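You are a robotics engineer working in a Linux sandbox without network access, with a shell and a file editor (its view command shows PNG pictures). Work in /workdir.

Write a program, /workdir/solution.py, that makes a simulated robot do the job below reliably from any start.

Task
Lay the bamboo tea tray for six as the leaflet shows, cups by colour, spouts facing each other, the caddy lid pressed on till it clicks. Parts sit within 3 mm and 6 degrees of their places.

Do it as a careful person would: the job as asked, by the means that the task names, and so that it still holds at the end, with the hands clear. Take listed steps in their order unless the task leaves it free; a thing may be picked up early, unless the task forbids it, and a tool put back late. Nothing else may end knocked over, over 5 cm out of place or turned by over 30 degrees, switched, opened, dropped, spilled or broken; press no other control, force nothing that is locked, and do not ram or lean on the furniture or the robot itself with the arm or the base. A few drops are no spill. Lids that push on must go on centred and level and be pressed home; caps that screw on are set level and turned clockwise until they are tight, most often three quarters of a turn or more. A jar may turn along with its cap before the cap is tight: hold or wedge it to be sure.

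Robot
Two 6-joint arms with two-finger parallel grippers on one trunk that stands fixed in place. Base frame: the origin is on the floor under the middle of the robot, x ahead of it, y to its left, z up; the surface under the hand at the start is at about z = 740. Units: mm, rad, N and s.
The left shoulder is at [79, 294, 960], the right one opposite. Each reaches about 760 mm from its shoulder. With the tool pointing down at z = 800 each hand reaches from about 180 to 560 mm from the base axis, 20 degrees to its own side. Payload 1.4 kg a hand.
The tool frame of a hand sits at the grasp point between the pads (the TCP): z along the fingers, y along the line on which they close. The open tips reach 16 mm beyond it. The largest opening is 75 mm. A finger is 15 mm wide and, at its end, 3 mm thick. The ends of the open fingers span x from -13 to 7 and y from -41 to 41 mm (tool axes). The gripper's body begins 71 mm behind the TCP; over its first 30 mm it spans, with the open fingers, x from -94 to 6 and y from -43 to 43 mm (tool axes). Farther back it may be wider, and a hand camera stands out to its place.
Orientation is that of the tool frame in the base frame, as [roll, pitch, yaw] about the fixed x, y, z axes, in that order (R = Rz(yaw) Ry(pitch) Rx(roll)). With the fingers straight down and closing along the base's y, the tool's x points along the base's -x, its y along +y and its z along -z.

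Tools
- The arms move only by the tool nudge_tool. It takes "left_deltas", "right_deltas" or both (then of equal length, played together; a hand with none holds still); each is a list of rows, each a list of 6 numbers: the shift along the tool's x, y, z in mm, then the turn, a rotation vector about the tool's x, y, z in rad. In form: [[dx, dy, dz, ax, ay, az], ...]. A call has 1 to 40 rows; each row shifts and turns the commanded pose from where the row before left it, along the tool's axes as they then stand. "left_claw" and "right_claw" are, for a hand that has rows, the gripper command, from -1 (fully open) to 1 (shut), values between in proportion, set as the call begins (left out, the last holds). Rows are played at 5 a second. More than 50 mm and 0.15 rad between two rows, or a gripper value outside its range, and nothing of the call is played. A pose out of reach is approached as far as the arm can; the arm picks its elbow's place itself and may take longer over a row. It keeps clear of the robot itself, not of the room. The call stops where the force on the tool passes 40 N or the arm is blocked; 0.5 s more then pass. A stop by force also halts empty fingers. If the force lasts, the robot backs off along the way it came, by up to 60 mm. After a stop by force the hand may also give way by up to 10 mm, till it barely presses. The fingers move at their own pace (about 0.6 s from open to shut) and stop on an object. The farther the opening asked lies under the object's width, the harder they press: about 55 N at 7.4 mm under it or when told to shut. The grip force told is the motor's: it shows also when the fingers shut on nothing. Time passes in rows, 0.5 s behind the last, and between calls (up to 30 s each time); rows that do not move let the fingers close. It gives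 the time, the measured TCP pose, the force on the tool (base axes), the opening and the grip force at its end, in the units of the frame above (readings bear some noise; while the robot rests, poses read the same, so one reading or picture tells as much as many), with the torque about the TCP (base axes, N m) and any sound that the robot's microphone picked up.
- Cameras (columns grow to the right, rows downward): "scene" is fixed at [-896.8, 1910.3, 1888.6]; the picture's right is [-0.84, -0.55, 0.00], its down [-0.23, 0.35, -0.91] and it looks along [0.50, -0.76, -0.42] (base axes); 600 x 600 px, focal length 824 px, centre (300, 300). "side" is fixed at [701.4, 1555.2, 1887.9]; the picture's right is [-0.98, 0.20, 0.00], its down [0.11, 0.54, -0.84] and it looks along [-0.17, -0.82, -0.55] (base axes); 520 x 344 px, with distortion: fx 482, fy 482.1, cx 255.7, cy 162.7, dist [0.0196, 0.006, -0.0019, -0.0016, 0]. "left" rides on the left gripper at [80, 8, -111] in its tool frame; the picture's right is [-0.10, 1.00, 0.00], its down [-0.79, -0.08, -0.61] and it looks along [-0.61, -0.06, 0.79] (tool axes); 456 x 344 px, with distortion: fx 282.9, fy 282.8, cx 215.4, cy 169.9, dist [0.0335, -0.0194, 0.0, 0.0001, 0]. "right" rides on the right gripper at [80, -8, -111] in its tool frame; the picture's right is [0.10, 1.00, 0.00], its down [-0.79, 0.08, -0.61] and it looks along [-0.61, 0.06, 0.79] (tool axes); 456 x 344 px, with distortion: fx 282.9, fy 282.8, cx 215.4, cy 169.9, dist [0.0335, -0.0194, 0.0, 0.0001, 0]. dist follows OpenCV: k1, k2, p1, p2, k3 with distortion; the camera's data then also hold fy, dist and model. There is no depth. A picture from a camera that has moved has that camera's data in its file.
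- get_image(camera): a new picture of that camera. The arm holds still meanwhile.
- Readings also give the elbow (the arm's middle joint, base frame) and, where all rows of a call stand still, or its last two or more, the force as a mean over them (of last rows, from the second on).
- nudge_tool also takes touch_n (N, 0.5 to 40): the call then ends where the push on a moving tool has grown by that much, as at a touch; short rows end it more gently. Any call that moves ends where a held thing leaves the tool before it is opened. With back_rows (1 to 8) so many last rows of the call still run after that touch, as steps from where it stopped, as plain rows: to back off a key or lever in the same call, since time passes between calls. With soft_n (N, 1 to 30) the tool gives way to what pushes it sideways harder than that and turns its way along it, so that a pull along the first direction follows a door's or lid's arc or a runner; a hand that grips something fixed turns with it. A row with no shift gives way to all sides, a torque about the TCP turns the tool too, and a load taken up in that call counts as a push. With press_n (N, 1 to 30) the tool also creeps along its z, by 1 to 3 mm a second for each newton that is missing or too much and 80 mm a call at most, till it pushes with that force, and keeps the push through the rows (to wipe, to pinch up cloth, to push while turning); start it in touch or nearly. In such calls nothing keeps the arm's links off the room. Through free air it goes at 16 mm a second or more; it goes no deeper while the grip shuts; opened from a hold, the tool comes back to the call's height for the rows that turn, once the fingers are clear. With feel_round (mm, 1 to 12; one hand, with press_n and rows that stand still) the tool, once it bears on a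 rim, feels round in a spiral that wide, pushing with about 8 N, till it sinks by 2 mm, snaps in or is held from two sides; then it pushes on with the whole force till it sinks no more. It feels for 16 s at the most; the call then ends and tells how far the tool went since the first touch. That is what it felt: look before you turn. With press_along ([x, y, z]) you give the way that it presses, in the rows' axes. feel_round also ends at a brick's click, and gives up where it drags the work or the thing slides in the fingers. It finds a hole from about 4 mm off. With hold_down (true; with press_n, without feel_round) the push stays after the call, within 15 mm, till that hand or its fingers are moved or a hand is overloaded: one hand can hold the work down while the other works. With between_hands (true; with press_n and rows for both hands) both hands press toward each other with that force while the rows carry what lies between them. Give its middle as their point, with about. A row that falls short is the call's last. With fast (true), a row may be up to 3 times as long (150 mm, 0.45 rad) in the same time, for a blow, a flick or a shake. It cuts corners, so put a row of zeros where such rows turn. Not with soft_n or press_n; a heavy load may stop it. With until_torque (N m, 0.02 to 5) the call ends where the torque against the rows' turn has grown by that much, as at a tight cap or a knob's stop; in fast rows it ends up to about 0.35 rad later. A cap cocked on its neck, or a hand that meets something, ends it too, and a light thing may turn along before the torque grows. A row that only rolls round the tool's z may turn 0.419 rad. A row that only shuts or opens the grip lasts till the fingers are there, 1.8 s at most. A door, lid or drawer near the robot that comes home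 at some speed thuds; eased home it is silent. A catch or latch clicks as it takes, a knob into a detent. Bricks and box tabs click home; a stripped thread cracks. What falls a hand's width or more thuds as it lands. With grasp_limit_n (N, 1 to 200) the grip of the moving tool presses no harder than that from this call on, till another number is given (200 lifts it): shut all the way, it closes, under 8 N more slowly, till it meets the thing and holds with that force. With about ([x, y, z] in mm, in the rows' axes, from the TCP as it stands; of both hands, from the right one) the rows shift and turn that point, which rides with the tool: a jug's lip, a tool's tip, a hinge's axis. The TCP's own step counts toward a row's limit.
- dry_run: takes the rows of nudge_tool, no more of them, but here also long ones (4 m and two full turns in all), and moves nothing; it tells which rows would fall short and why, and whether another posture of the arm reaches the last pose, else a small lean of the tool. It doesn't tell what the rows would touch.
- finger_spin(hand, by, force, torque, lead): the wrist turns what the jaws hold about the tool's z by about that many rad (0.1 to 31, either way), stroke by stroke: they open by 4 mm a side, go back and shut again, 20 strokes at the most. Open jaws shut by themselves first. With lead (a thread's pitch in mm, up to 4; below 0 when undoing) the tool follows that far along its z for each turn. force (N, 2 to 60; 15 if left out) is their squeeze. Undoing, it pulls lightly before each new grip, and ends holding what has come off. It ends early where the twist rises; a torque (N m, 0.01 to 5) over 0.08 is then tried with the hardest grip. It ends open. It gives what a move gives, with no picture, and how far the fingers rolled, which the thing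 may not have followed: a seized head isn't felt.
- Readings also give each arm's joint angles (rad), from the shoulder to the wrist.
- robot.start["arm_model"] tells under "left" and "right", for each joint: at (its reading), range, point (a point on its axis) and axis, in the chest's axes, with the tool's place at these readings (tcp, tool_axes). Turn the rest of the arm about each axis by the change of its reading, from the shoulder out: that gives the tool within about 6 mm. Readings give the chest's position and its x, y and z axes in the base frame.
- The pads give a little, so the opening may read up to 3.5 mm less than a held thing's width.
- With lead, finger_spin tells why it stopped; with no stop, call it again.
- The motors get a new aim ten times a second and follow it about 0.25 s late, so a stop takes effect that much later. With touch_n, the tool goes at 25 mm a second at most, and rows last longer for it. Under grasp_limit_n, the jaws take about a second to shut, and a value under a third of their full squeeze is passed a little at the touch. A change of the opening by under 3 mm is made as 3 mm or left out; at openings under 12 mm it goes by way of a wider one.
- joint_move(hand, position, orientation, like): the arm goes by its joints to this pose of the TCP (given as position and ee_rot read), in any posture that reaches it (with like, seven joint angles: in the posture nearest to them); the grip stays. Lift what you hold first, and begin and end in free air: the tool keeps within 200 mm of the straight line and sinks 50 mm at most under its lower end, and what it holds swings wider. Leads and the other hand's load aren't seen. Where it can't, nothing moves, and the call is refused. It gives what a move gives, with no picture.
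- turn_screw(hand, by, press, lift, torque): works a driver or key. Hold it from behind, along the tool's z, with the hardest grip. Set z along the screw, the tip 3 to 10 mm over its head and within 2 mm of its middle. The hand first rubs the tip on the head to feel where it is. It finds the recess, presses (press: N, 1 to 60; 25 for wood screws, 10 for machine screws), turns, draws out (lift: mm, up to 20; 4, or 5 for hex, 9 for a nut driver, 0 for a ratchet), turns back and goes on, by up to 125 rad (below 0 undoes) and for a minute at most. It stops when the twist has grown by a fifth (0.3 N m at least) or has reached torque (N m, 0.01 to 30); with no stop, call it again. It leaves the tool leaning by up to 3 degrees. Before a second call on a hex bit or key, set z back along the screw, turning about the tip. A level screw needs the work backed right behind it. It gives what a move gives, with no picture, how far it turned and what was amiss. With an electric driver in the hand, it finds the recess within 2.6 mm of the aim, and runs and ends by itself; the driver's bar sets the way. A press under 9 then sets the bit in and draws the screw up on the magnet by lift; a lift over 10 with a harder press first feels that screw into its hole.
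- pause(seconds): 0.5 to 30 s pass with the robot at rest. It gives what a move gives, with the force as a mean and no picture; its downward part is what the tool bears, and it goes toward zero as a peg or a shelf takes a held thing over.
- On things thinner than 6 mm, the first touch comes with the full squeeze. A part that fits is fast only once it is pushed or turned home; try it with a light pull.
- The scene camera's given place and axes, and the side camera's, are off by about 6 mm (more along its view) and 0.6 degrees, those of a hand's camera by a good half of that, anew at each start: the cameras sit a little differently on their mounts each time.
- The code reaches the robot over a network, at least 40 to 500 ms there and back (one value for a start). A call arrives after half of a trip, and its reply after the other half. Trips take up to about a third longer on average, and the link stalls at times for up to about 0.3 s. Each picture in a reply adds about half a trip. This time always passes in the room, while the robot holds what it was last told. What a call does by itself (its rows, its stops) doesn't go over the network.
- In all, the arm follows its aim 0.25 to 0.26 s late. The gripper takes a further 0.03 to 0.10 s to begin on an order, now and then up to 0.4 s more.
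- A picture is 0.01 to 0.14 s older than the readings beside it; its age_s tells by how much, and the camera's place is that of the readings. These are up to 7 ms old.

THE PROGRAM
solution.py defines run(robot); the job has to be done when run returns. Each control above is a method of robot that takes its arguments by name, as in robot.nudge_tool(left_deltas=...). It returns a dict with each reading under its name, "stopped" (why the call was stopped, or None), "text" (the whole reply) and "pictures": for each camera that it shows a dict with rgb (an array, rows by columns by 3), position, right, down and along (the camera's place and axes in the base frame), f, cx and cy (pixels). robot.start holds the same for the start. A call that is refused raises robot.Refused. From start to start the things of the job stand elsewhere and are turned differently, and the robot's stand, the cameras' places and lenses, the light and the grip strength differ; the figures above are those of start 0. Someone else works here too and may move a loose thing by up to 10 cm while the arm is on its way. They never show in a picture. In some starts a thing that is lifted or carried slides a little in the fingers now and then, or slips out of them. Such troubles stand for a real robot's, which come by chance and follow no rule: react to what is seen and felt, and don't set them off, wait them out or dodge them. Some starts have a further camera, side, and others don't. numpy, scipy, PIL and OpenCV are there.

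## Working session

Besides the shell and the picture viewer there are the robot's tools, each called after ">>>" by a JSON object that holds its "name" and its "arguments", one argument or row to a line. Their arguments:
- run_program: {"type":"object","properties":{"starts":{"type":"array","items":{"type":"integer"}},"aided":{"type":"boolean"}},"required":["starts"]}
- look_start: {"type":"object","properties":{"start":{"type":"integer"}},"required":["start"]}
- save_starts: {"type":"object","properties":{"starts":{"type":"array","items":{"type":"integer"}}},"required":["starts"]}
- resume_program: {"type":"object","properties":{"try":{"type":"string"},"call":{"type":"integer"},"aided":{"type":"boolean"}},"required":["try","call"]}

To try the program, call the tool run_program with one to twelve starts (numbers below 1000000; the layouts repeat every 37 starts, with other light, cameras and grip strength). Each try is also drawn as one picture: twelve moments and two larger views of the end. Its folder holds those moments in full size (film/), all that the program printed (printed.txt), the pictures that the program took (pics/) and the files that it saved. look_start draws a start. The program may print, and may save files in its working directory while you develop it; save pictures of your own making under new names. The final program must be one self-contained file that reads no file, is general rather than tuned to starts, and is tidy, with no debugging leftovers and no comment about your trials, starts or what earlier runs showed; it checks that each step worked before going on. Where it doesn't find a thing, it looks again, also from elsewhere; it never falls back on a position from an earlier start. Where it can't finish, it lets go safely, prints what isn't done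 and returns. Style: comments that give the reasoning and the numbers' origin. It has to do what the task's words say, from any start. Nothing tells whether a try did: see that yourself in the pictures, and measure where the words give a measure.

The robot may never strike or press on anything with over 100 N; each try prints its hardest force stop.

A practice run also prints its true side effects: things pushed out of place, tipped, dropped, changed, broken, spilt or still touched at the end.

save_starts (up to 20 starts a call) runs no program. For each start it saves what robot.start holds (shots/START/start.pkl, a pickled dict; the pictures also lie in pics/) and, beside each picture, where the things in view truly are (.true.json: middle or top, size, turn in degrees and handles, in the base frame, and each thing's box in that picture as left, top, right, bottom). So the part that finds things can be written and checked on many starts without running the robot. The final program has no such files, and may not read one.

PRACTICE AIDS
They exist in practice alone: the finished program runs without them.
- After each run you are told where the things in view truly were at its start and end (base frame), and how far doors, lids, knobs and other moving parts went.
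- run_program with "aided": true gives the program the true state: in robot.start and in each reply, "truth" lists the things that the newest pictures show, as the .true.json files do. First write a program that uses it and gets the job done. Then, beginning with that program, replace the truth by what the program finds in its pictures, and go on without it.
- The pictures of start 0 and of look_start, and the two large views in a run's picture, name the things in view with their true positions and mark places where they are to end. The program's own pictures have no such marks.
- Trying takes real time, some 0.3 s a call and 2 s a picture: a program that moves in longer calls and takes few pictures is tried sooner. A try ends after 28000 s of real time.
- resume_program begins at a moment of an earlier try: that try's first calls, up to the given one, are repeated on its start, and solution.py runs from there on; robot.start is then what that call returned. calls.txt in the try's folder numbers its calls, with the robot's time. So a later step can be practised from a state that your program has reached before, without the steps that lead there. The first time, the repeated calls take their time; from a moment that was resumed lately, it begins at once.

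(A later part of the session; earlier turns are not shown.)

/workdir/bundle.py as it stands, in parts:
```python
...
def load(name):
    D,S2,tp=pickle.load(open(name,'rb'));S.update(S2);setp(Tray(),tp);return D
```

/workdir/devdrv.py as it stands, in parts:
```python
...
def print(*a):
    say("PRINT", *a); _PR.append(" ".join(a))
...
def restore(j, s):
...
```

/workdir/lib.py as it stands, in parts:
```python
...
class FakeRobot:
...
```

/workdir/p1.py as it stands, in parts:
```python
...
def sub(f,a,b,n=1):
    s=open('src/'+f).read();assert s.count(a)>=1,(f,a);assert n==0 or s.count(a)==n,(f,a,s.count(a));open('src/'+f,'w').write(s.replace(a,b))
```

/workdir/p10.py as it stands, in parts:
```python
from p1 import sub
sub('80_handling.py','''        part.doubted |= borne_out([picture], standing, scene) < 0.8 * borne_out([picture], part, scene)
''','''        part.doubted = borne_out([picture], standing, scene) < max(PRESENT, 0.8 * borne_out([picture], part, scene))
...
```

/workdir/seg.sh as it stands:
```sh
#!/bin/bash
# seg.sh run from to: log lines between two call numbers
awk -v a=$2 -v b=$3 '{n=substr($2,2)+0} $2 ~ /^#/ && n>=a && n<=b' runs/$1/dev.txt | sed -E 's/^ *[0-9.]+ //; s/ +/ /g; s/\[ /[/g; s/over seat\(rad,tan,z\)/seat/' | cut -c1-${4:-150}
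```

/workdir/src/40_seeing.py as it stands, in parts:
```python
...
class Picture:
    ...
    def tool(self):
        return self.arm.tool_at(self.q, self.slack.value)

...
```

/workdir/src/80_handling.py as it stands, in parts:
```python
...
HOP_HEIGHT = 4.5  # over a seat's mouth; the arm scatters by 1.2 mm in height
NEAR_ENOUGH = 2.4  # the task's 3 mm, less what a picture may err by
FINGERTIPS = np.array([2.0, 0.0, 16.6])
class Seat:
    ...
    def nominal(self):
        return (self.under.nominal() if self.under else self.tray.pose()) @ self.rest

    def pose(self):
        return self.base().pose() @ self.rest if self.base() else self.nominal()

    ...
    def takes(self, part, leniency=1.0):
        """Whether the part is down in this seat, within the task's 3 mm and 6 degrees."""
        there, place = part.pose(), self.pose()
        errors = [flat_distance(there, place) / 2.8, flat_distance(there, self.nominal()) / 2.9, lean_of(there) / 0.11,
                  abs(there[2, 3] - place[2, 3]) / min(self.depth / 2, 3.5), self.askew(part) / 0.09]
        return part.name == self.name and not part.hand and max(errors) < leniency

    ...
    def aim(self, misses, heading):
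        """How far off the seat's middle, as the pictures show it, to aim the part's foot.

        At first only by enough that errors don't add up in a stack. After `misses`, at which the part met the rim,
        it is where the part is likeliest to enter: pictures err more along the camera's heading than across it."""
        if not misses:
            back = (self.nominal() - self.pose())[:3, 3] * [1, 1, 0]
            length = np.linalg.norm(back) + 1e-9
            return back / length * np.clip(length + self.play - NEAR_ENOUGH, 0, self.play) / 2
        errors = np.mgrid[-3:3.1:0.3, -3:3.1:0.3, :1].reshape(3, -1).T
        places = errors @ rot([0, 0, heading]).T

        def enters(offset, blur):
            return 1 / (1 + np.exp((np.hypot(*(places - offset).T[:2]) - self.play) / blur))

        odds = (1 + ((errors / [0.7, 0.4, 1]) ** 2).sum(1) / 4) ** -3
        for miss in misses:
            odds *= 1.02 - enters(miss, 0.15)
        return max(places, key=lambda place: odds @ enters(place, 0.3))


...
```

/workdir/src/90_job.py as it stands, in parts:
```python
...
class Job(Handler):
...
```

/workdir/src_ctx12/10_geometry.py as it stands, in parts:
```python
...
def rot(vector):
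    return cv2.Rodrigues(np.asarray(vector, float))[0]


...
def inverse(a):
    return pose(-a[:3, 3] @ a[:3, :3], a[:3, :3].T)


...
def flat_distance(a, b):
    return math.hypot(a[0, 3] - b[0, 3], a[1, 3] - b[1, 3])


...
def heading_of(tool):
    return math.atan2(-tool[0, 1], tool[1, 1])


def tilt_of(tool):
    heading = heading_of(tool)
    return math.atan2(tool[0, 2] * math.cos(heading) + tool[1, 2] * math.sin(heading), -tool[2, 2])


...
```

```bash
cd /workdir; python3 -c "
import json,glob
f=sorted(glob.glob('shots/4/pics/*.true.json'))[0];d=json.load(open(f));print(d.keys())
for t in d['things']: print({k:v for k,v in t.items() if k!='box'})
" | cut -c1-220
```

```text
dict_keys(['time_s', 'things'])
{'name': 'bamboo tea tray', 'centre': [460.0, 6.0, 759.0], 'size': [300.0, 276.0, 38.0], 'yaw': -94.0, 'tilt': 0, 'foot_top_z': [740.0, 778.0]}
{'name': 'cup stand', 'centre': [284.0, 236.0, 748.0], 'size': [56.0, 56.0, 17.0], 'yaw': -166.0, 'tilt': 0, 'foot_top_z': [740.0, 757.0]}
{'name': 'green tea cup', 'centre': [415.0, -394.0, 758.0], 'size': [50.0, 50.0, 36.0], 'yaw': -7.0, 'tilt': 0, 'foot_top_z': [740.0, 776.0]}
{'name': 'cup stand', 'centre': [291.0, -240.0, 748.0], 'size': [56.0, 56.0, 17.0], 'yaw': -168.0, 'tilt': 0, 'foot_top_z': [740.0, 757.0]}
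{'name': 'white tea cup', 'centre': [378.0, 316.0, 758.0], 'size': [50.0, 50.0, 36.0], 'yaw': -81.0, 'tilt': 0, 'foot_top_z': [740.0, 776.0]}
{'name': 'cup stand', 'centre': [428.0, 225.0, 748.0], 'size': [56.0, 56.0, 17.0], 'yaw': -79.0, 'tilt': 0, 'foot_top_z': [740.0, 757.0]}
{'name': 'blue tea cup', 'centre': [455.0, -313.0, 758.0], 'size': [50.0, 50.0, 36.0], 'yaw': -86.0, 'tilt': 0, 'foot_top_z': [740.0, 776.0]}
{'name': 'cup stand', 'centre': [392.0, -224.0, 748.0], 'size': [56.0, 56.0, 17.0], 'yaw': -92.0, 'tilt': 0, 'foot_top_z': [740.0, 757.0]}
{'name': 'blue tea cup', 'centre': [499.0, 396.0, 758.0], 'size': [50.0, 50.0, 36.0], 'yaw': 74.0, 'tilt': 0, 'foot_top_z': [740.0, 776.0]}
{'name': 'cup stand', 'centre': [697.0, 321.0, 748.0], 'size': [56.0, 56.0, 17.0], 'yaw': 49.0, 'tilt': 0, 'foot_top_z': [740.0, 757.0]}
{'name': 'green tea cup', 'centre': [325.0, -321.0, 758.0], 'size': [50.0, 50.0, 36.0], 'yaw': -93.0, 'tilt': 0, 'foot_top_z': [740.0, 776.0]}
{'name': 'cup stand', 'centre': [473.0, -231.0, 748.0], 'size': [56.0, 56.0, 17.0], 'yaw': -97.0, 'tilt': 0, 'foot_top_z': [740.0, 757.0]}
{'name': 'white tea cup', 'centre': [287.0, 310.0, 758.0], 'size': [50.0, 50.0, 36.0], 'yaw': -91.0, 'tilt': 0, 'foot_top_z': [740.0, 776.0]}
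{'name': 'clay teapot', 'centre': [366.0, 409.0, 771.0], 'size': [113.0, 60.0, 62.0], 'yaw': -10.0, 'tilt': 0, 'foot_top_z': [740.0, 802.0]}
{'name': 'tea infuser', 'centre': [455.0, 303.0, 762.0], 'size': [49.0, 49.0, 44.0], 'yaw': -81.0, 'tilt': 0, 'foot_top_z': [740.0, 784.0]}
{'name': 'teapot lid', 'centre': [552.0, 240.0, 755.0], 'size': [50.0, 50.0, 31.0], 'yaw': -89.0, 'tilt': 0, 'foot_top_z': [740.0, 771.0]}
```

View /workdir/start0/pics/000_side.png

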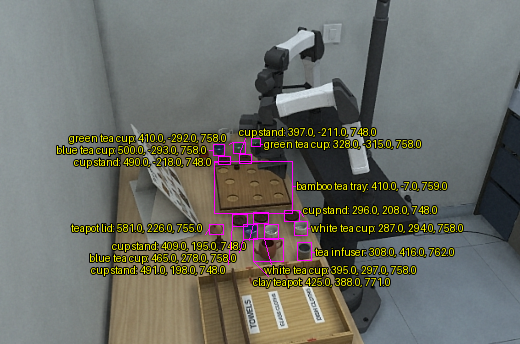

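```bash
cd /workdir; cat > i7.py <<'E'
# offsets from the nominal place (tray frame): before letting go, at verify, at the end
from rep import *
import collections,re
np.set_printoptions(precision=1)
D=collections.defaultdict(list)
for d in sorted(glob.glob('runs/030_*')+glob.glob('runs/026_*')):
    L=pickle.load(open(d+'/log.pkl','rb'));j=Job(FakeRobot());looks=[e for e in L if e['kind']=='look' and 'after' in e]
    sits={int(l.split()[1][1:]) for l in open(d+'/dev.txt') if ' SITS ' in l}
    restore(j,L[-1]['before']);fin={i:(inverse(s.nominal())@s.part.pose())[:3,3] for i,s in enumerate(j.seats) if s.part}
    last={}
    for k,e in enumerate(looks):
        if e['after']['n'] in sits:
            restore(j,looks[k-1]['after']);a=j.arms[e['arm']=='right'];p=a.holds
            if not p: continue
            i=min((i for i,s in enumerate(j.seats) if s.name==p.name),key=lambda i:flat_distance(j.seats[i].nominal(),p.pose()));s=j.seats[i]
            pre=(inverse(s.nominal())@p.pose())[:3,3];base=(inverse(s.nominal())@s.pose())[:3,3];h=heading_of(inverse(s.nominal())@a.tool());tl=tilt_of(a.tool())
            restore(j,e['after']);s=j.seats[i];post=(inverse(s.nominal())@j.room.things[e['focus']].pose())[:3,3]
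            if i in fin: last[i]=(p.name,base,pre,post,fin[i],h,tl,a.sign)
    for i,v in last.items(): D['cup' if 'cup' in v[0] else v[0]].append(v[1:])
for k,v in D.items():
    R=lambda x,u:(rot([0,0,-u[4]])@x)[:2]*[1,u[6]]
    for f,name in ((lambda x,u:x[:2],'tray'),(R,'hand')):
        A=np.array([[f(u[0],u),f(u[1],u),f(u[2]-u[1],u),f(u[3]-u[1],u),f(u[3],u)] for u in v])
        print('%-10s'%k,name,len(v),*['%s %s+-%s'%(n,A[:,i].mean(0),A[:,i].std(0)) for i,n in enumerate(('base','pre','verify-pre','end-pre','end'))])
E
python3 i7.py | sed -E 's/ +/ /g; s/\[ /[/g'
```

```text
teapot tray 16 base [0. 0.]+-[0. 0.] pre [0.2 -0.3]+-[0.4 0.5] verify-pre [-0.4 0.3]+-[1. 0.5] end-pre [0.4 0.3]+-[0.6 0.5] end [0.7 0. ]+-[0.4 0.4]
teapot hand 16 base [0. 0.]+-[0. 0.] pre [-0.1 -0.3]+-[0.4 0.5] verify-pre [-0.6 0.6]+-[0.7 0.5] end-pre [0.4 0. ]+-[0.7 0.5] end [0.3 -0.3]+-[0.6 0.4]
infuser tray 15 base [0.1 0.2]+-[0.3 0.5] pre [0.8 0.3]+-[0.9 0.9] verify-pre [-0.5 -0.4]+-[1.4 1.3] end-pre [-0.3 -0.1]+-[1.2 1.4] end [0.5 0.2]+-[1. 1.]
infuser hand 15 base [-0. 0.1]+-[0.4 0.4] pre [0.5 0. ]+-[1.2 0.7] verify-pre [-0.6 -0.3]+-[1.7 0.9] end-pre [-0.1 -0.4]+-[1.5 1. ] end [0.4 -0.4]+-[1. 1.]
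teapot lid tray 15 base [0.7 0.4]+-[0.9 0.8] pre [1.4 0.3]+-[0.7 0.7] verify-pre [0.2 0.4]+-[0.6 0.6] end-pre [0.3 -0. ]+-[0.6 0.8] end [1.7 0.3]+-[0.9 1. ]
teapot lid hand 15 base [0.8 -0.5]+-[0.9 0.8] pre [0.9 -1.1]+-[0.7 0.7] verify-pre [0.4 0. ]+-[0.8 0.3] end-pre [0.1 -0.3]+-[0.9 0.5] end [1.1 -1.4]+-[1.1 0.7]
pitcher tray 16 base [0. 0.]+-[0. 0.] pre [-0. -0.4]+-[0.5 0.4] verify-pre [-0.2 -0.1]+-[0.6 0.3] end-pre [-0.4 -0. ]+-[0.5 0.3] end [-0.5 -0.4]+-[0.5 0.4]
pitcher hand 16 base [0. 0.]+-[0. 0.] pre [0.1 0. ]+-[0.6 0.4] verify-pre [0.4 -0. ]+-[0.5 0.2] end-pre [0.4 0.1]+-[0.6 0.2] end [0.5 0.2]+-[0.5 0.5]
strainer tray 15 base [-0.4 -0.3]+-[0.5 0.5] pre [-0.9 -0.1]+-[0.6 0.6] verify-pre [-0.4 0.3]+-[0.6 0.6] end-pre [-0. 0.8]+-[0.2 0.3] end [-0.9 0.7]+-[0.5 0.8]
strainer hand 15 base [-0.2 0.5]+-[0.5 0.5] pre [-0.7 0.6]+-[0.5 0.7] verify-pre [-0.5 0.1]+-[0.7 0.5] end-pre [-0.4 -0.6]+-[0.4 0.3] end [-1.1 -0. ]+-[0.5 0.8]
caddy tray 16 base [0. 0.]+-[0. 0.] pre [0.3 0.1]+-[0.3 0.7] verify-pre [0. -0.7]+-[0.3 0.4] end-pre [0.3 -0.4]+-[0.3 0.8] end [0.6 -0.2]+-[0.4 0.6]
caddy hand 16 base [0. 0.]+-[0. 0.] pre [0. 0.3]+-[0.7 0.3] verify-pre [-0.7 -0. ]+-[0.5 0.3] end-pre [-0.1 0. ]+-[0.5 0.8] end [-0.1 0.3]+-[0.6 0.6]
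caddy lid tray 16 base [0.5 0.1]+-[0.4 0.6] pre [0.5 -0.1]+-[0.5 1.1] verify-pre [-0.1 -0.2]+-[0.4 1.1] end-pre [0.1 -0.4]+-[0.3 0.9] end [0.6 -0.5]+-[0.4 0.5]
caddy lid hand 16 base [0. 0.4]+-[0.6 0.4] pre [-0.2 0.6]+-[1. 0.5] verify-pre [-0.1 -0. ]+-[1.1 0.3] end-pre [-0.3 -0.1]+-[0.9 0.4] end [-0.5 0.5]+-[0.4 0.6]
brush tray 16 base [0. 0.]+-[0. 0.] pre [0.3 -1.2]+-[0.5 0.7] verify-pre [0.1 -1.6]+-[1.1 1.4] end-pre [0.1 0.8]+-[0.5 0.8] end [0.4 -0.4]+-[0.3 0.5]
brush hand 16 base [0. 0.]+-[0. 0.] pre [-1.2 -0. ]+-[0.8 0.3] verify-pre [-1.7 0.4]+-[1.6 0.3] end-pre [0.9 -0. ]+-[0.8 0.4] end [-0.4 -0. ]+-[0.5 0.6]
stand tray 96 base [0. 0.]+-[0. 0.] pre [0.5 0. ]+-[0.5 0.5] verify-pre [0. -0.3]+-[0.3 0.3] end-pre [-0.1 0.1]+-[0.5 0.6] end [0.4 0.1]+-[0.5 0.6]
stand hand 96 base [0. 0.]+-[0. 0.] pre [0.1 0. ]+-[0.5 0.6] verify-pre [-0.3 0. ]+-[0.3 0.2] end-pre [-0. 0.2]+-[0.5 0.5] end [0. 0.2]+-[0.6 0.6]
cup tray 96 base [0.4 0.1]+-[0.5 0.5] pre [0.5 -0.2]+-[0.8 0.8] verify-pre [-0. 0.4]+-[0.6 0.7] end-pre [0. 0.6]+-[0.7 0.7] end [0.5 0.4]+-[0.9 0.8]
cup hand 96 base [0.3 -0.1]+-[0.6 0.6] pre [-0.1 -0. ]+-[0.7 0.9] verify-pre [0.5 0.1]+-[0.8 0.5] end-pre [0.8 -0.2]+-[0.6 0.5] end [0.7 -0.2]+-[0.8 0.8]
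```

```bash
cd /workdir; python3 - <<'E'
from p1 import sub
sub('80_handling.py', """        At first only by enough that errors don't add up in a stack. After `misses`, at which the part met the rim,
        it is where the part is likeliest to enter: pictures err more along the camera's heading than across it.\"\"\"
        if not misses:
            back = (self.nominal() - self.pose())[:3, 3] * [1, 1, 0]
            length = np.linalg.norm(back) + 1e-9
            return back / length * np.clip(length + self.play - NEAR_ENOUGH, 0, self.play) / 2
""", """        At first toward the leaflet's place, so that errors don't add up in a stack, but 1.1 mm clear of the rim.
        After `misses`, at which the part met the rim, it is where the part is likeliest to enter:
        pictures err more along the camera's heading than across it.\"\"\"
        if not misses:
            back = (self.nominal() - self.pose())[:3, 3] * [1, 1, 0]
            return back * np.clip((self.play - 1.1) / (np.linalg.norm(back) + 1e-9), 0, 1)
""")
sub('80_handling.py', "NEAR_ENOUGH = 2.4  # the task's 3 mm, less what a picture may err by", "NEAR_ENOUGH = 2.1  # the task's 3 mm, less what a picture may err by and a part may shift as it is let go")
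sub('80_handling.py', "flat_distance(there, self.nominal()) / 2.9,", "flat_distance(there, self.nominal()) / 2.7,")
E
./seg.sh 030_start18 78 102 170 | sed -E 's/ tray.*//'; ./seg.sh 030_start19 43 47 170
```

```text
#78 look tool[-0.3 0.2 1. ] held[0. -0.2 -0.1][0.3 0.3 -0.1] sup 134/196 | seat[0.4 -0.4 -5.7] lean 0.5
#79 grip 71 -> 71.0 force [0. 0. 0.]
#80 move 7 sh 0.92 steer err [2.7 -0.8 3.3] turn 16
#81 look tool[0.3 -0. -2.1] focus[-0.1 0.6 0. ] sup 154/222
#81 SITS teapot True [0.1 0.3 0.1] nominal 0.3 lean 0.4 yaw 0.2 hops 3 dips 1
#81 PLAN infuser [371.8 419.1 740.1] left cost 0.8 tilt 0.30 
#82 move 29 sh 0.24 steer err [1.3 -2.5 1.6] turn 6
#83 look tool[-1.2 -0.8 -0.8] focus[0.3 0.4 0. ] sup 118/149
#84 move 12 sh 0.32 hop err [-0.2 -1.5 1.8] turn 8
#85 move 11 sh 0.33 hop err [0.2 0.2 1. ] turn 7
#86 move 3 sh 0.34 step err [0.2 0. 0.9] turn 7
#87 move 2 sh 0.35 step err [0.6 -0.2 0.3] turn 7
#87 lower -0.6
#88 grip 0 -> 0.0 force [0.7 -0.2 0.9]
#89 grip 63 -> 63.3 force [0.3 0.1 0.4]
#90 move 7 sh 0.25 steer err [0.5 -1.5 0.4] turn 6
#90 PRINT Trying again, as the fingers have missed the infuser.
#91 move 13 sh 0.06 steer err [0.3 -0.7 0.6] turn 6
#92 look tool[0.7 0. -0.8]
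#93 move 10 sh 0.16 steer err [0.2 -1.2 -0.2] turn 3
#94 look tool[0.5 0.8 1.5]
#95 move 17 sh 0.11 steer err [0.3 -0.4 -0.4] turn 4
#96 look tool[-1.1 -0.5 -1.2]
#97 move 9 sh -0.04 steer err [-0. -0.6 0.2] turn 6
#98 look tool[-1.1 -0.4 -1. ]
#99 move 10 sh 0.07 steer err [-0.4 0.4 -0.3] turn 6
#100 look tool[-0.1 -0.5 -0. ]
#101 move 17 sh 0.01 steer err [0.8 -0.9 0.3] turn 7
#102 look tool[-1.4 -0.1 -1.2]
#102 EXAMINED infuser True [360.8 363.2 740.4] -> [361.1 363. 740. ] lean 0
#102 EXAMINED infuser True [372. 419.5 740.2] -> [361.1 363. 740. ] lean 0
#102 PLAN infuser [361.1 363. 740. ] left cost 1.4 tilt 0.30 
#43 move 5 sh -0.12 steer err [-0. -0.5 -0.2] turn 3
#43 SURVEY True ({}, array([424.6, -5.3]), -90)
#43 PLAN teapot [394.5 383.2 740.1] left cost 0.4 tilt 0.20 
#44 move 13 sh 0.34 steer err [0.6 -0.1 -0.4] turn 3
#45 look tool[-2.1 -1.5 -0.5] focus[0. 0. 0.] sup 19/178 tray 0/0 ['teapot']
#45 PRINT Trying again, as the teapot is not where it was.
#46 move 10 sh 0.08 steer err [-1.6 1. -1.3] turn 6
#47 look tool[1.6 2. 0.3] tray 0/0 
```

```bash
cd /workdir; cat ex28.py; cat build.sh; cat smoke.py | head -40
```

```text
# development: let go of chosen parts in mid-carry, to practise the recovery
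_T["cap"]=3000
def DEV(j):
    rng=np.random.default_rng(int(abs(j.robot.start["left_position"][0]*10)))
    names=["teapot","infuser","teapot lid","pitcher","strainer","caddy","caddy lid","brush","stand","green cup"]
    todo=set(rng.choice(names,6,replace=False)); old=Watcher.drive
    def drive(self,arm,goal,width=None):
        if arm.holds and arm.holds.name in todo:
            todo.discard(arm.holds.name); way=route(self.room,arm,goal,arm.width); k=int(rng.uniform(.15,.8)*len(way))+1
            arm.steer(way[:k]); say("DROP PRINT",arm.holds.name,arm.holds.pose()[:3,3])
            arm.steer(way[k:k+2] or way[-1:],claw=claw_for(min(75,arm.width+5))); self.went(arm,False)
        old(self,arm,goal,width)
    Watcher.drive=drive
    old_work=Job.undone
    def undone(self):
        u=old_work(self)
        return [s for s in u if self.seats.index(s) in (0,1,2,3,4,5,6,7,8,14)]
    Job.undone=undone
    j.do()
#!/bin/bash
# build.sh [extra.py]: development build; build.sh final: the plain program
cd /workdir
if [ "$1" = final ]; then cat src/*.py > solution.py; else cat src/*.py devdrv.py $1 > solution.py; fi
python3 -m py_compile solution.py && wc -l solution.py
import pickle,numpy as np,runpy,os
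os.chdir('/tmp')
class R:
    class Refused(Exception):pass
    start=pickle.load(open('/workdir/shots/0/start.pkl','rb'));n=0
    def nudge_tool(s,**k): return dict(s.start,stopped=None)
    def pause(s,**k): print('pause');return dict(s.start,stopped=None)
    def get_image(s,camera):
        s.n+=1
        if s.n>6: raise ValueError('enough')
        return dict(stopped=None,text='',pictures={camera:s.start['pictures'][camera]})
runpy.run_path('/workdir/solution.py')['run'](R());print('ok')
```

```bash
cd /workdir; ./build.sh ex28.py; python3 smoke.py 2>&1 | tail -3
```

```text
2628 solution.py

t=0 troubles -1 []
ok
```

>>> {"name": "run_program", "arguments": {
  "starts": [38,39,40,42,46,53]
}}

```text
start 38: the program ran to its end; ended at 1097 s after 615 calls; force stops 0; side effects: none; picture: runs/031_start38/film.png
truly, at the start (base frame, mm): bamboo tea tray middle [375.0, -55.0, 759.0], turned -90.0 degrees; cup stand middle [257.0, 140.0, 748.0], turned -86.0 degrees; green tea cup middle [300.0, -342.0, 758.0], turned 6.0 degrees; cup stand middle [259.0, -262.0, 748.0], turned -102.0 degrees; white tea cup middle [338.0, 241.0, 758.0], turned -71.0 degrees; cup stand middle [356.0, 151.0, 748.0], turned -81.0 degrees; blue tea cup middle [427.0, -345.0, 758.0], turned -88.0 degrees; cup stand middle [401.0, -266.0, 748.0], turned -108.0 degrees; blue tea cup middle [419.0, 245.0, 758.0], turned -96.0 degrees; cup stand middle [486.0, 352.0, 748.0], turned 5.0 degrees; green tea cup middle [194.0, -343.0, 758.0], turned -81.0 degrees; cup stand middle [485.0, -455.0, 748.0], turned 123.0 degrees; white tea cup middle [242.0, 238.0, 758.0], turned -112.0 degrees; clay teapot middle [681.0, 243.0, 771.0], turned -163.0 degrees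; tea infuser middle [266.0, 324.0, 762.0], turned 128.0 degrees; teapot lid middle [477.0, 149.0, 755.0], turned 47.0 degrees
truly, at the end (base frame, mm): bamboo tea tray middle [375.0, -55.0, 759.0], turned -90.0 degrees; cup stand middle [359.0, 37.0, 764.0], turned -100.0 degrees; green tea cup middle [358.0, 37.0, 786.0], turned 91.0 degrees; cup stand middle [259.0, -262.0, 748.0], turned -102.0 degrees; white tea cup middle [338.0, 241.0, 758.0], turned -71.0 degrees; cup stand middle [355.0, 151.0, 748.0], turned -82.0 degrees; blue tea cup middle [428.0, -345.0, 758.0], turned -88.0 degrees; cup stand middle [399.0, -288.0, 748.0], turned -109.0 degrees; blue tea cup middle [419.0, 245.0, 758.0], turned -96.0 degrees; cup stand middle [486.0, 352.0, 748.0], turned 5.0 degrees; green tea cup middle [194.0, -343.0, 758.0], turned -81.0 degrees; cup stand middle [485.0, -455.0, 748.0], turned 123.0 degrees; clay teapot middle [458.0, 32.0, 787.0], turned -91.0 degrees; tea infuser middle [427.0, 120.0, 762.0], turned 92.0 degrees; teapot lid middle [479.0, 149.0, 755.0], turned 47.0 degrees; tea pitcher middle [458.0, -91.0, 785.0], turned -90.0 degrees
t=1096 troubles 8 ['Not done: infuser, teapot lid.']

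start 39: the program ran to its end; ended at 3001 s after 1873 calls; force stops 0; side effects: none; picture: runs/031_start39/film.png
truly, at the start (base frame, mm): bamboo tea tray middle [452.0, -16.0, 759.0], turned -89.0 degrees; cup stand middle [387.0, 189.0, 748.0], turned -106.0 degrees; green tea cup middle [408.0, -306.0, 758.0], turned -157.0 degrees; cup stand middle [389.0, -222.0, 748.0], turned -65.0 degrees; white tea cup middle [445.0, 297.0, 758.0], turned 36.0 degrees; cup stand middle [689.0, 294.0, 748.0], turned 114.0 degrees; blue tea cup middle [484.0, -326.0, 758.0], turned -90.0 degrees; cup stand middle [569.0, -388.0, 748.0], turned 152.0 degrees; blue tea cup middle [529.0, 415.0, 758.0], turned -50.0 degrees; cup stand middle [490.0, 203.0, 748.0], turned -80.0 degrees; green tea cup middle [286.0, -237.0, 758.0], turned -59.0 degrees; cup stand middle [497.0, -226.0, 748.0], turned -100.0 degrees; white tea cup middle [293.0, 303.0, 758.0], turned -117.0 degrees; clay teapot middle [392.0, 383.0, 771.0], turned 0.0 degrees; tea infuser middle [290.0, 402.0, 762.0], turned -35.0 degrees; teapot lid middle [585.0, 200.0, 755.0], turned 10.0 degrees
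truly, at the end (base frame, mm): bamboo tea tray middle [453.0, -16.0, 759.0], turned -89.0 degrees; cup stand middle [387.0, 189.0, 748.0], turned -106.0 degrees; green tea cup middle [358.0, -358.0, 758.0], turned -162.0 degrees; cup stand middle [389.0, -222.0, 748.0], turned -65.0 degrees; white tea cup middle [445.0, 297.0, 758.0], turned 36.0 degrees; cup stand middle [441.0, 75.0, 770.0], turned -161.0 degrees; blue tea cup middle [484.0, -326.0, 758.0], turned -90.0 degrees; cup stand middle [569.0, -388.0, 748.0], turned 152.0 degrees; blue tea cup middle [529.0, 415.0, 758.0], turned -50.0 degrees; cup stand middle [429.0, 225.0, 748.0], turned -91.0 degrees; green tea cup middle [286.0, -237.0, 758.0], turned -59.0 degrees; cup stand middle [497.0, -226.0, 748.0], turned -100.0 degrees; white tea cup middle [293.0, 303.0, 758.0], turned -117.0 degrees; clay teapot middle [534.0, 71.0, 787.0], turned -88.0 degrees; tea infuser middle [533.0, 69.0, 798.0], turned -153.0 degrees; teapot lid middle [533.0, 69.0, 829.0], turned -59.0 degrees
rm), self.room.things, self.room.tray, arm.holds
                                 ~~~~~~~~~~~~^^^^^
  File "solution.py", line 1805, in picture
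    data = self.robot.get_image(camera=arm.name)["pictures"][arm.name]
           ~~~~~~~~~~~~~~~~~~~~^^^^^^^^^^^^^^^^^
  File "solution.py", line 2522, in f
    if _T["t"] > _T["cap"]: raise _Cap()
                            ^^^^^^^^^^^^
<run_path>._Cap

t=3001 troubles 14 ['Trying again, as the green cup does not go into its seat.']

start 40: the program ran to its end; ended at 1360 s after 859 calls; force stops 1, the hardest at 40 N; side effects: none; picture: runs/031_start40/film.png
truly, at the start (base frame, mm): bamboo tea tray middle [472.0, 8.0, 759.0], turned -88.0 degrees; cup stand middle [344.0, 219.0, 748.0], turned -95.0 degrees; green tea cup middle [426.0, -327.0, 758.0], turned -84.0 degrees; cup stand middle [326.0, -189.0, 748.0], turned 91.0 degrees; white tea cup middle [436.0, 299.0, 758.0], turned 41.0 degrees; cup stand middle [651.0, 238.0, 748.0], turned 100.0 degrees; blue tea cup middle [504.0, -310.0, 758.0], turned -63.0 degrees; cup stand middle [456.0, -199.0, 748.0], turned -105.0 degrees; blue tea cup middle [603.0, 412.0, 758.0], turned 166.0 degrees; cup stand middle [477.0, 219.0, 748.0], turned -92.0 degrees; green tea cup middle [345.0, -305.0, 758.0], turned -126.0 degrees; cup stand middle [648.0, -351.0, 748.0], turned 24.0 degrees; white tea cup middle [330.0, 307.0, 758.0], turned 32.0 degrees; clay teapot middle [466.0, 394.0, 771.0], turned 15.0 degrees; tea infuser middle [348.0, 391.0, 762.0], turned -83.0 degrees; teapot lid middle [666.0, 138.0, 755.0], turned -76.0 degrees
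truly, at the end (base frame, mm): bamboo tea tray middle [472.0, 8.0, 759.0], turned -88.0 degrees; cup stand middle [344.0, 219.0, 748.0], turned -95.0 degrees; green tea cup middle [456.0, 101.0, 786.0], turned -30.0 degrees; cup stand middle [326.0, -189.0, 748.0], turned 91.0 degrees; white tea cup middle [436.0, 299.0, 758.0], turned 41.0 degrees; cup stand middle [456.0, 100.0, 764.0], turned 69.0 degrees; blue tea cup middle [506.0, -312.0, 758.0], turned -75.0 degrees; cup stand middle [456.0, -199.0, 748.0], turned -105.0 degrees; blue tea cup middle [603.0, 412.0, 758.0], turned 166.0 degrees; cup stand middle [476.0, 221.0, 748.0], turned -93.0 degrees; green tea cup middle [345.0, -305.0, 758.0], turned -126.0 degrees; cup stand middle [648.0, -351.0, 748.0], turned 24.0 degrees; white tea cup middle [330.0, 307.0, 758.0], turned 32.0 degrees; clay teapot middle [552.0, 96.0, 787.0], turned -88.0 degrees; tea infuser middle [552.0, 94.0, 798.0], turned -145.0 degrees; teapot lid middle [553.0, 94.0, 829.0], turned -67.0 degrees
t=1360 troubles 7 ['The tray is laid.']

start 42: the program ran to its end; ended at 1831 s after 872 calls; force stops 0; side effects: none; picture: runs/031_start42/film.png
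truly, at the start (base frame, mm): bamboo tea tray middle [375.0, -105.0, 759.0], turned -90.0 degrees; cup stand middle [275.0, 101.0, 748.0], turned -80.0 degrees; green tea cup middle [360.0, -388.0, 758.0], turned 177.0 degrees; cup stand middle [249.0, -328.0, 748.0], turned -4.0 degrees; white tea cup middle [327.0, 174.0, 758.0], turned -91.0 degrees; cup stand middle [369.0, 99.0, 748.0], turned -94.0 degrees; blue tea cup middle [510.0, -498.0, 758.0], turned 90.0 degrees; cup stand middle [345.0, -313.0, 748.0], turned -90.0 degrees; blue tea cup middle [433.0, 190.0, 758.0], turned -83.0 degrees; cup stand middle [580.0, 260.0, 748.0], turned 3.0 degrees; green tea cup middle [241.0, -419.0, 758.0], turned -58.0 degrees; cup stand middle [433.0, -310.0, 748.0], turned -101.0 degrees; white tea cup middle [229.0, 190.0, 758.0], turned -85.0 degrees; clay teapot middle [357.0, 280.0, 771.0], turned 3.0 degrees; tea infuser middle [234.0, 324.0, 762.0], turned -94.0 degrees; teapot lid middle [500.0, 95.0, 755.0], turned -82.0 degrees
truly, at the end (base frame, mm): bamboo tea tray middle [375.0, -105.0, 759.0], turned -90.0 degrees; cup stand middle [361.0, -14.0, 764.0], turned -102.0 degrees; green tea cup middle [360.0, -388.0, 758.0], turned 177.0 degrees; cup stand middle [249.0, -328.0, 748.0], turned -4.0 degrees; white tea cup middle [324.0, 176.0, 758.0], turned -86.0 degrees; cup stand middle [347.0, 77.0, 748.0], turned 84.0 degrees; blue tea cup middle [510.0, -498.0, 758.0], turned 90.0 degrees; cup stand middle [345.0, -313.0, 748.0], turned -90.0 degrees; blue tea cup middle [434.0, 191.0, 758.0], turned -84.0 degrees; cup stand middle [580.0, 260.0, 748.0], turned 3.0 degrees; green tea cup middle [361.0, -13.0, 786.0], turned 17.0 degrees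; cup stand middle [432.0, -314.0, 748.0], turned -99.0 degrees; white tea cup middle [316.0, 280.0, 758.0], turned -92.0 degrees; clay teapot middle [467.0, 88.0, 769.0], turned -160.0 degrees; tea infuser middle [234.0, 324.0, 762.0], turned -94.0 degrees; teapot lid middle [540.0, 72.0, 755.0], turned -84.0 degrees
t=1831 troubles 10 ['Not done: teapot, infuser, teapot lid.']

start 46: the program ran to its end; ended at 3001 s after 1627 calls; force stops 0; side effects: tea caddy lid is still touched; picture: runs/031_start46/film.png
truly, at the start (base frame, mm): bamboo tea tray middle [426.0, -9.0, 759.0], turned -87.0 degrees; cup stand middle [311.0, 209.0, 748.0], turned -86.0 degrees; green tea cup middle [377.0, -310.0, 758.0], turned -95.0 degrees; cup stand middle [306.0, -229.0, 748.0], turned -85.0 degrees; white tea cup middle [497.0, 313.0, 758.0], turned -90.0 degrees; cup stand middle [399.0, 224.0, 748.0], turned 40.0 degrees; blue tea cup middle [389.0, -211.0, 758.0], turned -102.0 degrees; cup stand middle [572.0, -294.0, 748.0], turned 89.0 degrees; blue tea cup middle [521.0, 411.0, 758.0], turned -88.0 degrees; cup stand middle [491.0, 225.0, 748.0], turned -97.0 degrees; green tea cup middle [377.0, -390.0, 758.0], turned 92.0 degrees; cup stand middle [483.0, -220.0, 748.0], turned -102.0 degrees; white tea cup middle [287.0, 292.0, 758.0], turned -180.0 degrees; clay teapot middle [386.0, 379.0, 771.0], turned -13.0 degrees; tea infuser middle [278.0, 403.0, 762.0], turned 11.0 degrees; teapot lid middle [586.0, 207.0, 755.0], turned -171.0 degrees
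truly, at the end (base frame, mm): bamboo tea tray middle [426.0, -9.0, 759.0], turned -87.0 degrees; cup stand middle [311.0, 209.0, 748.0], turned -86.0 degrees; green tea cup middle [407.0, 81.0, 786.0], turned -56.0 degrees; cup stand middle [306.0, -229.0, 748.0], turned -85.0 degrees; white tea cup middle [497.0, 313.0, 758.0], turned -90.0 degrees; cup stand middle [406.0, 82.0, 764.0], turned -6.0 degrees; blue tea cup middle [384.0, -209.0, 758.0], turned -93.0 degrees; cup stand middle [571.0, -296.0, 748.0], turned 93.0 degrees; blue tea cup middle [521.0, 411.0, 758.0], turned -88.0 degrees; cup stand middle [491.0, 225.0, 748.0], turned -97.0 degrees; green tea cup middle [377.0, -390.0, 758.0], turned 92.0 degrees; cup stand middle [480.0, -219.0, 748.0], turned -138.0 degrees; white tea cup middle [287.0, 292.0, 758.0], turned -180.0 degrees; clay teapot middle [503.0, 82.0, 787.0], turned -90.0 degrees; tea infuser middle [504.0, 79.0, 798.0], turned -70.0 degrees; teapot lid middle [504.0, 79.0, 829.0], turned 169.0 degrees
first:first + 40], azimuth, **options) for first in range(0, len(rows), 40))
               ~~~~~~~~~^^^^^^^^^^^^^^^^^^^^^^^^^^^^^^^^^^^^^^^^^^^^
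  File "solution.py", line 276, in send
    reply = self.robot.nudge_tool(**{self.name + "_deltas": rows}, **options)
  File "solution.py", line 2522, in f
    if _T["t"] > _T["cap"]: raise _Cap()
                            ^^^^^^^^^^^^
<run_path>._Cap

t=3001 troubles 13 ['Trying again, as the caddy lid does not go into its seat.']

start 53: the program ran to its end; ended at 1609 s after 690 calls; force stops 0; side effects: none; picture: runs/031_start53/film.png
truly, at the start (base frame, mm): bamboo tea tray middle [459.0, -26.0, 759.0], turned 0.0 degrees; cup stand middle [353.0, 166.0, 748.0], turned -92.0 degrees; green tea cup middle [429.0, -252.0, 758.0], turned -69.0 degrees; cup stand middle [325.0, -221.0, 748.0], turned 138.0 degrees; white tea cup middle [492.0, 175.0, 758.0], turned -70.0 degrees; cup stand middle [675.0, 368.0, 748.0], turned -8.0 degrees; blue tea cup middle [557.0, -347.0, 758.0], turned -52.0 degrees; cup stand middle [651.0, -461.0, 748.0], turned -132.0 degrees; blue tea cup middle [467.0, 280.0, 758.0], turned -83.0 degrees; cup stand middle [710.0, 205.0, 748.0], turned 83.0 degrees; green tea cup middle [373.0, -337.0, 758.0], turned 180.0 degrees; cup stand middle [512.0, -249.0, 748.0], turned -88.0 degrees; white tea cup middle [339.0, 246.0, 758.0], turned -103.0 degrees; clay teapot middle [460.0, 356.0, 771.0], turned -2.0 degrees; tea infuser middle [337.0, 365.0, 762.0], turned -151.0 degrees; teapot lid middle [616.0, 154.0, 755.0], turned -90.0 degrees
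truly, at the end (base frame, mm): bamboo tea tray middle [459.0, -26.0, 759.0], turned 0.0 degrees; cup stand middle [373.0, 165.0, 748.0], turned -90.0 degrees; green tea cup middle [367.0, -41.0, 786.0], turned -18.0 degrees; cup stand middle [366.0, -41.0, 764.0], turned 147.0 degrees; white tea cup middle [492.0, 175.0, 758.0], turned -70.0 degrees; cup stand middle [675.0, 368.0, 748.0], turned -8.0 degrees; blue tea cup middle [557.0, -347.0, 758.0], turned -52.0 degrees; cup stand middle [651.0, -461.0, 748.0], turned -132.0 degrees; blue tea cup middle [467.0, 280.0, 758.0], turned -83.0 degrees; cup stand middle [710.0, 205.0, 748.0], turned 83.0 degrees; green tea cup middle [373.0, -337.0, 758.0], turned 180.0 degrees; cup stand middle [511.0, -248.0, 748.0], turned -89.0 degrees; white tea cup middle [339.0, 246.0, 758.0], turned -103.0 degrees; clay teapot middle [373.0, 57.0, 787.0], turned -1.0 degrees; tea infuser middle [376.0, 56.0, 798.0], turned 179.0 degrees; teapot lid middle [376.0, 55.0, 829.0], turned -114.0 degrees
t=1608 troubles 10 ['Not done: brush.']
```

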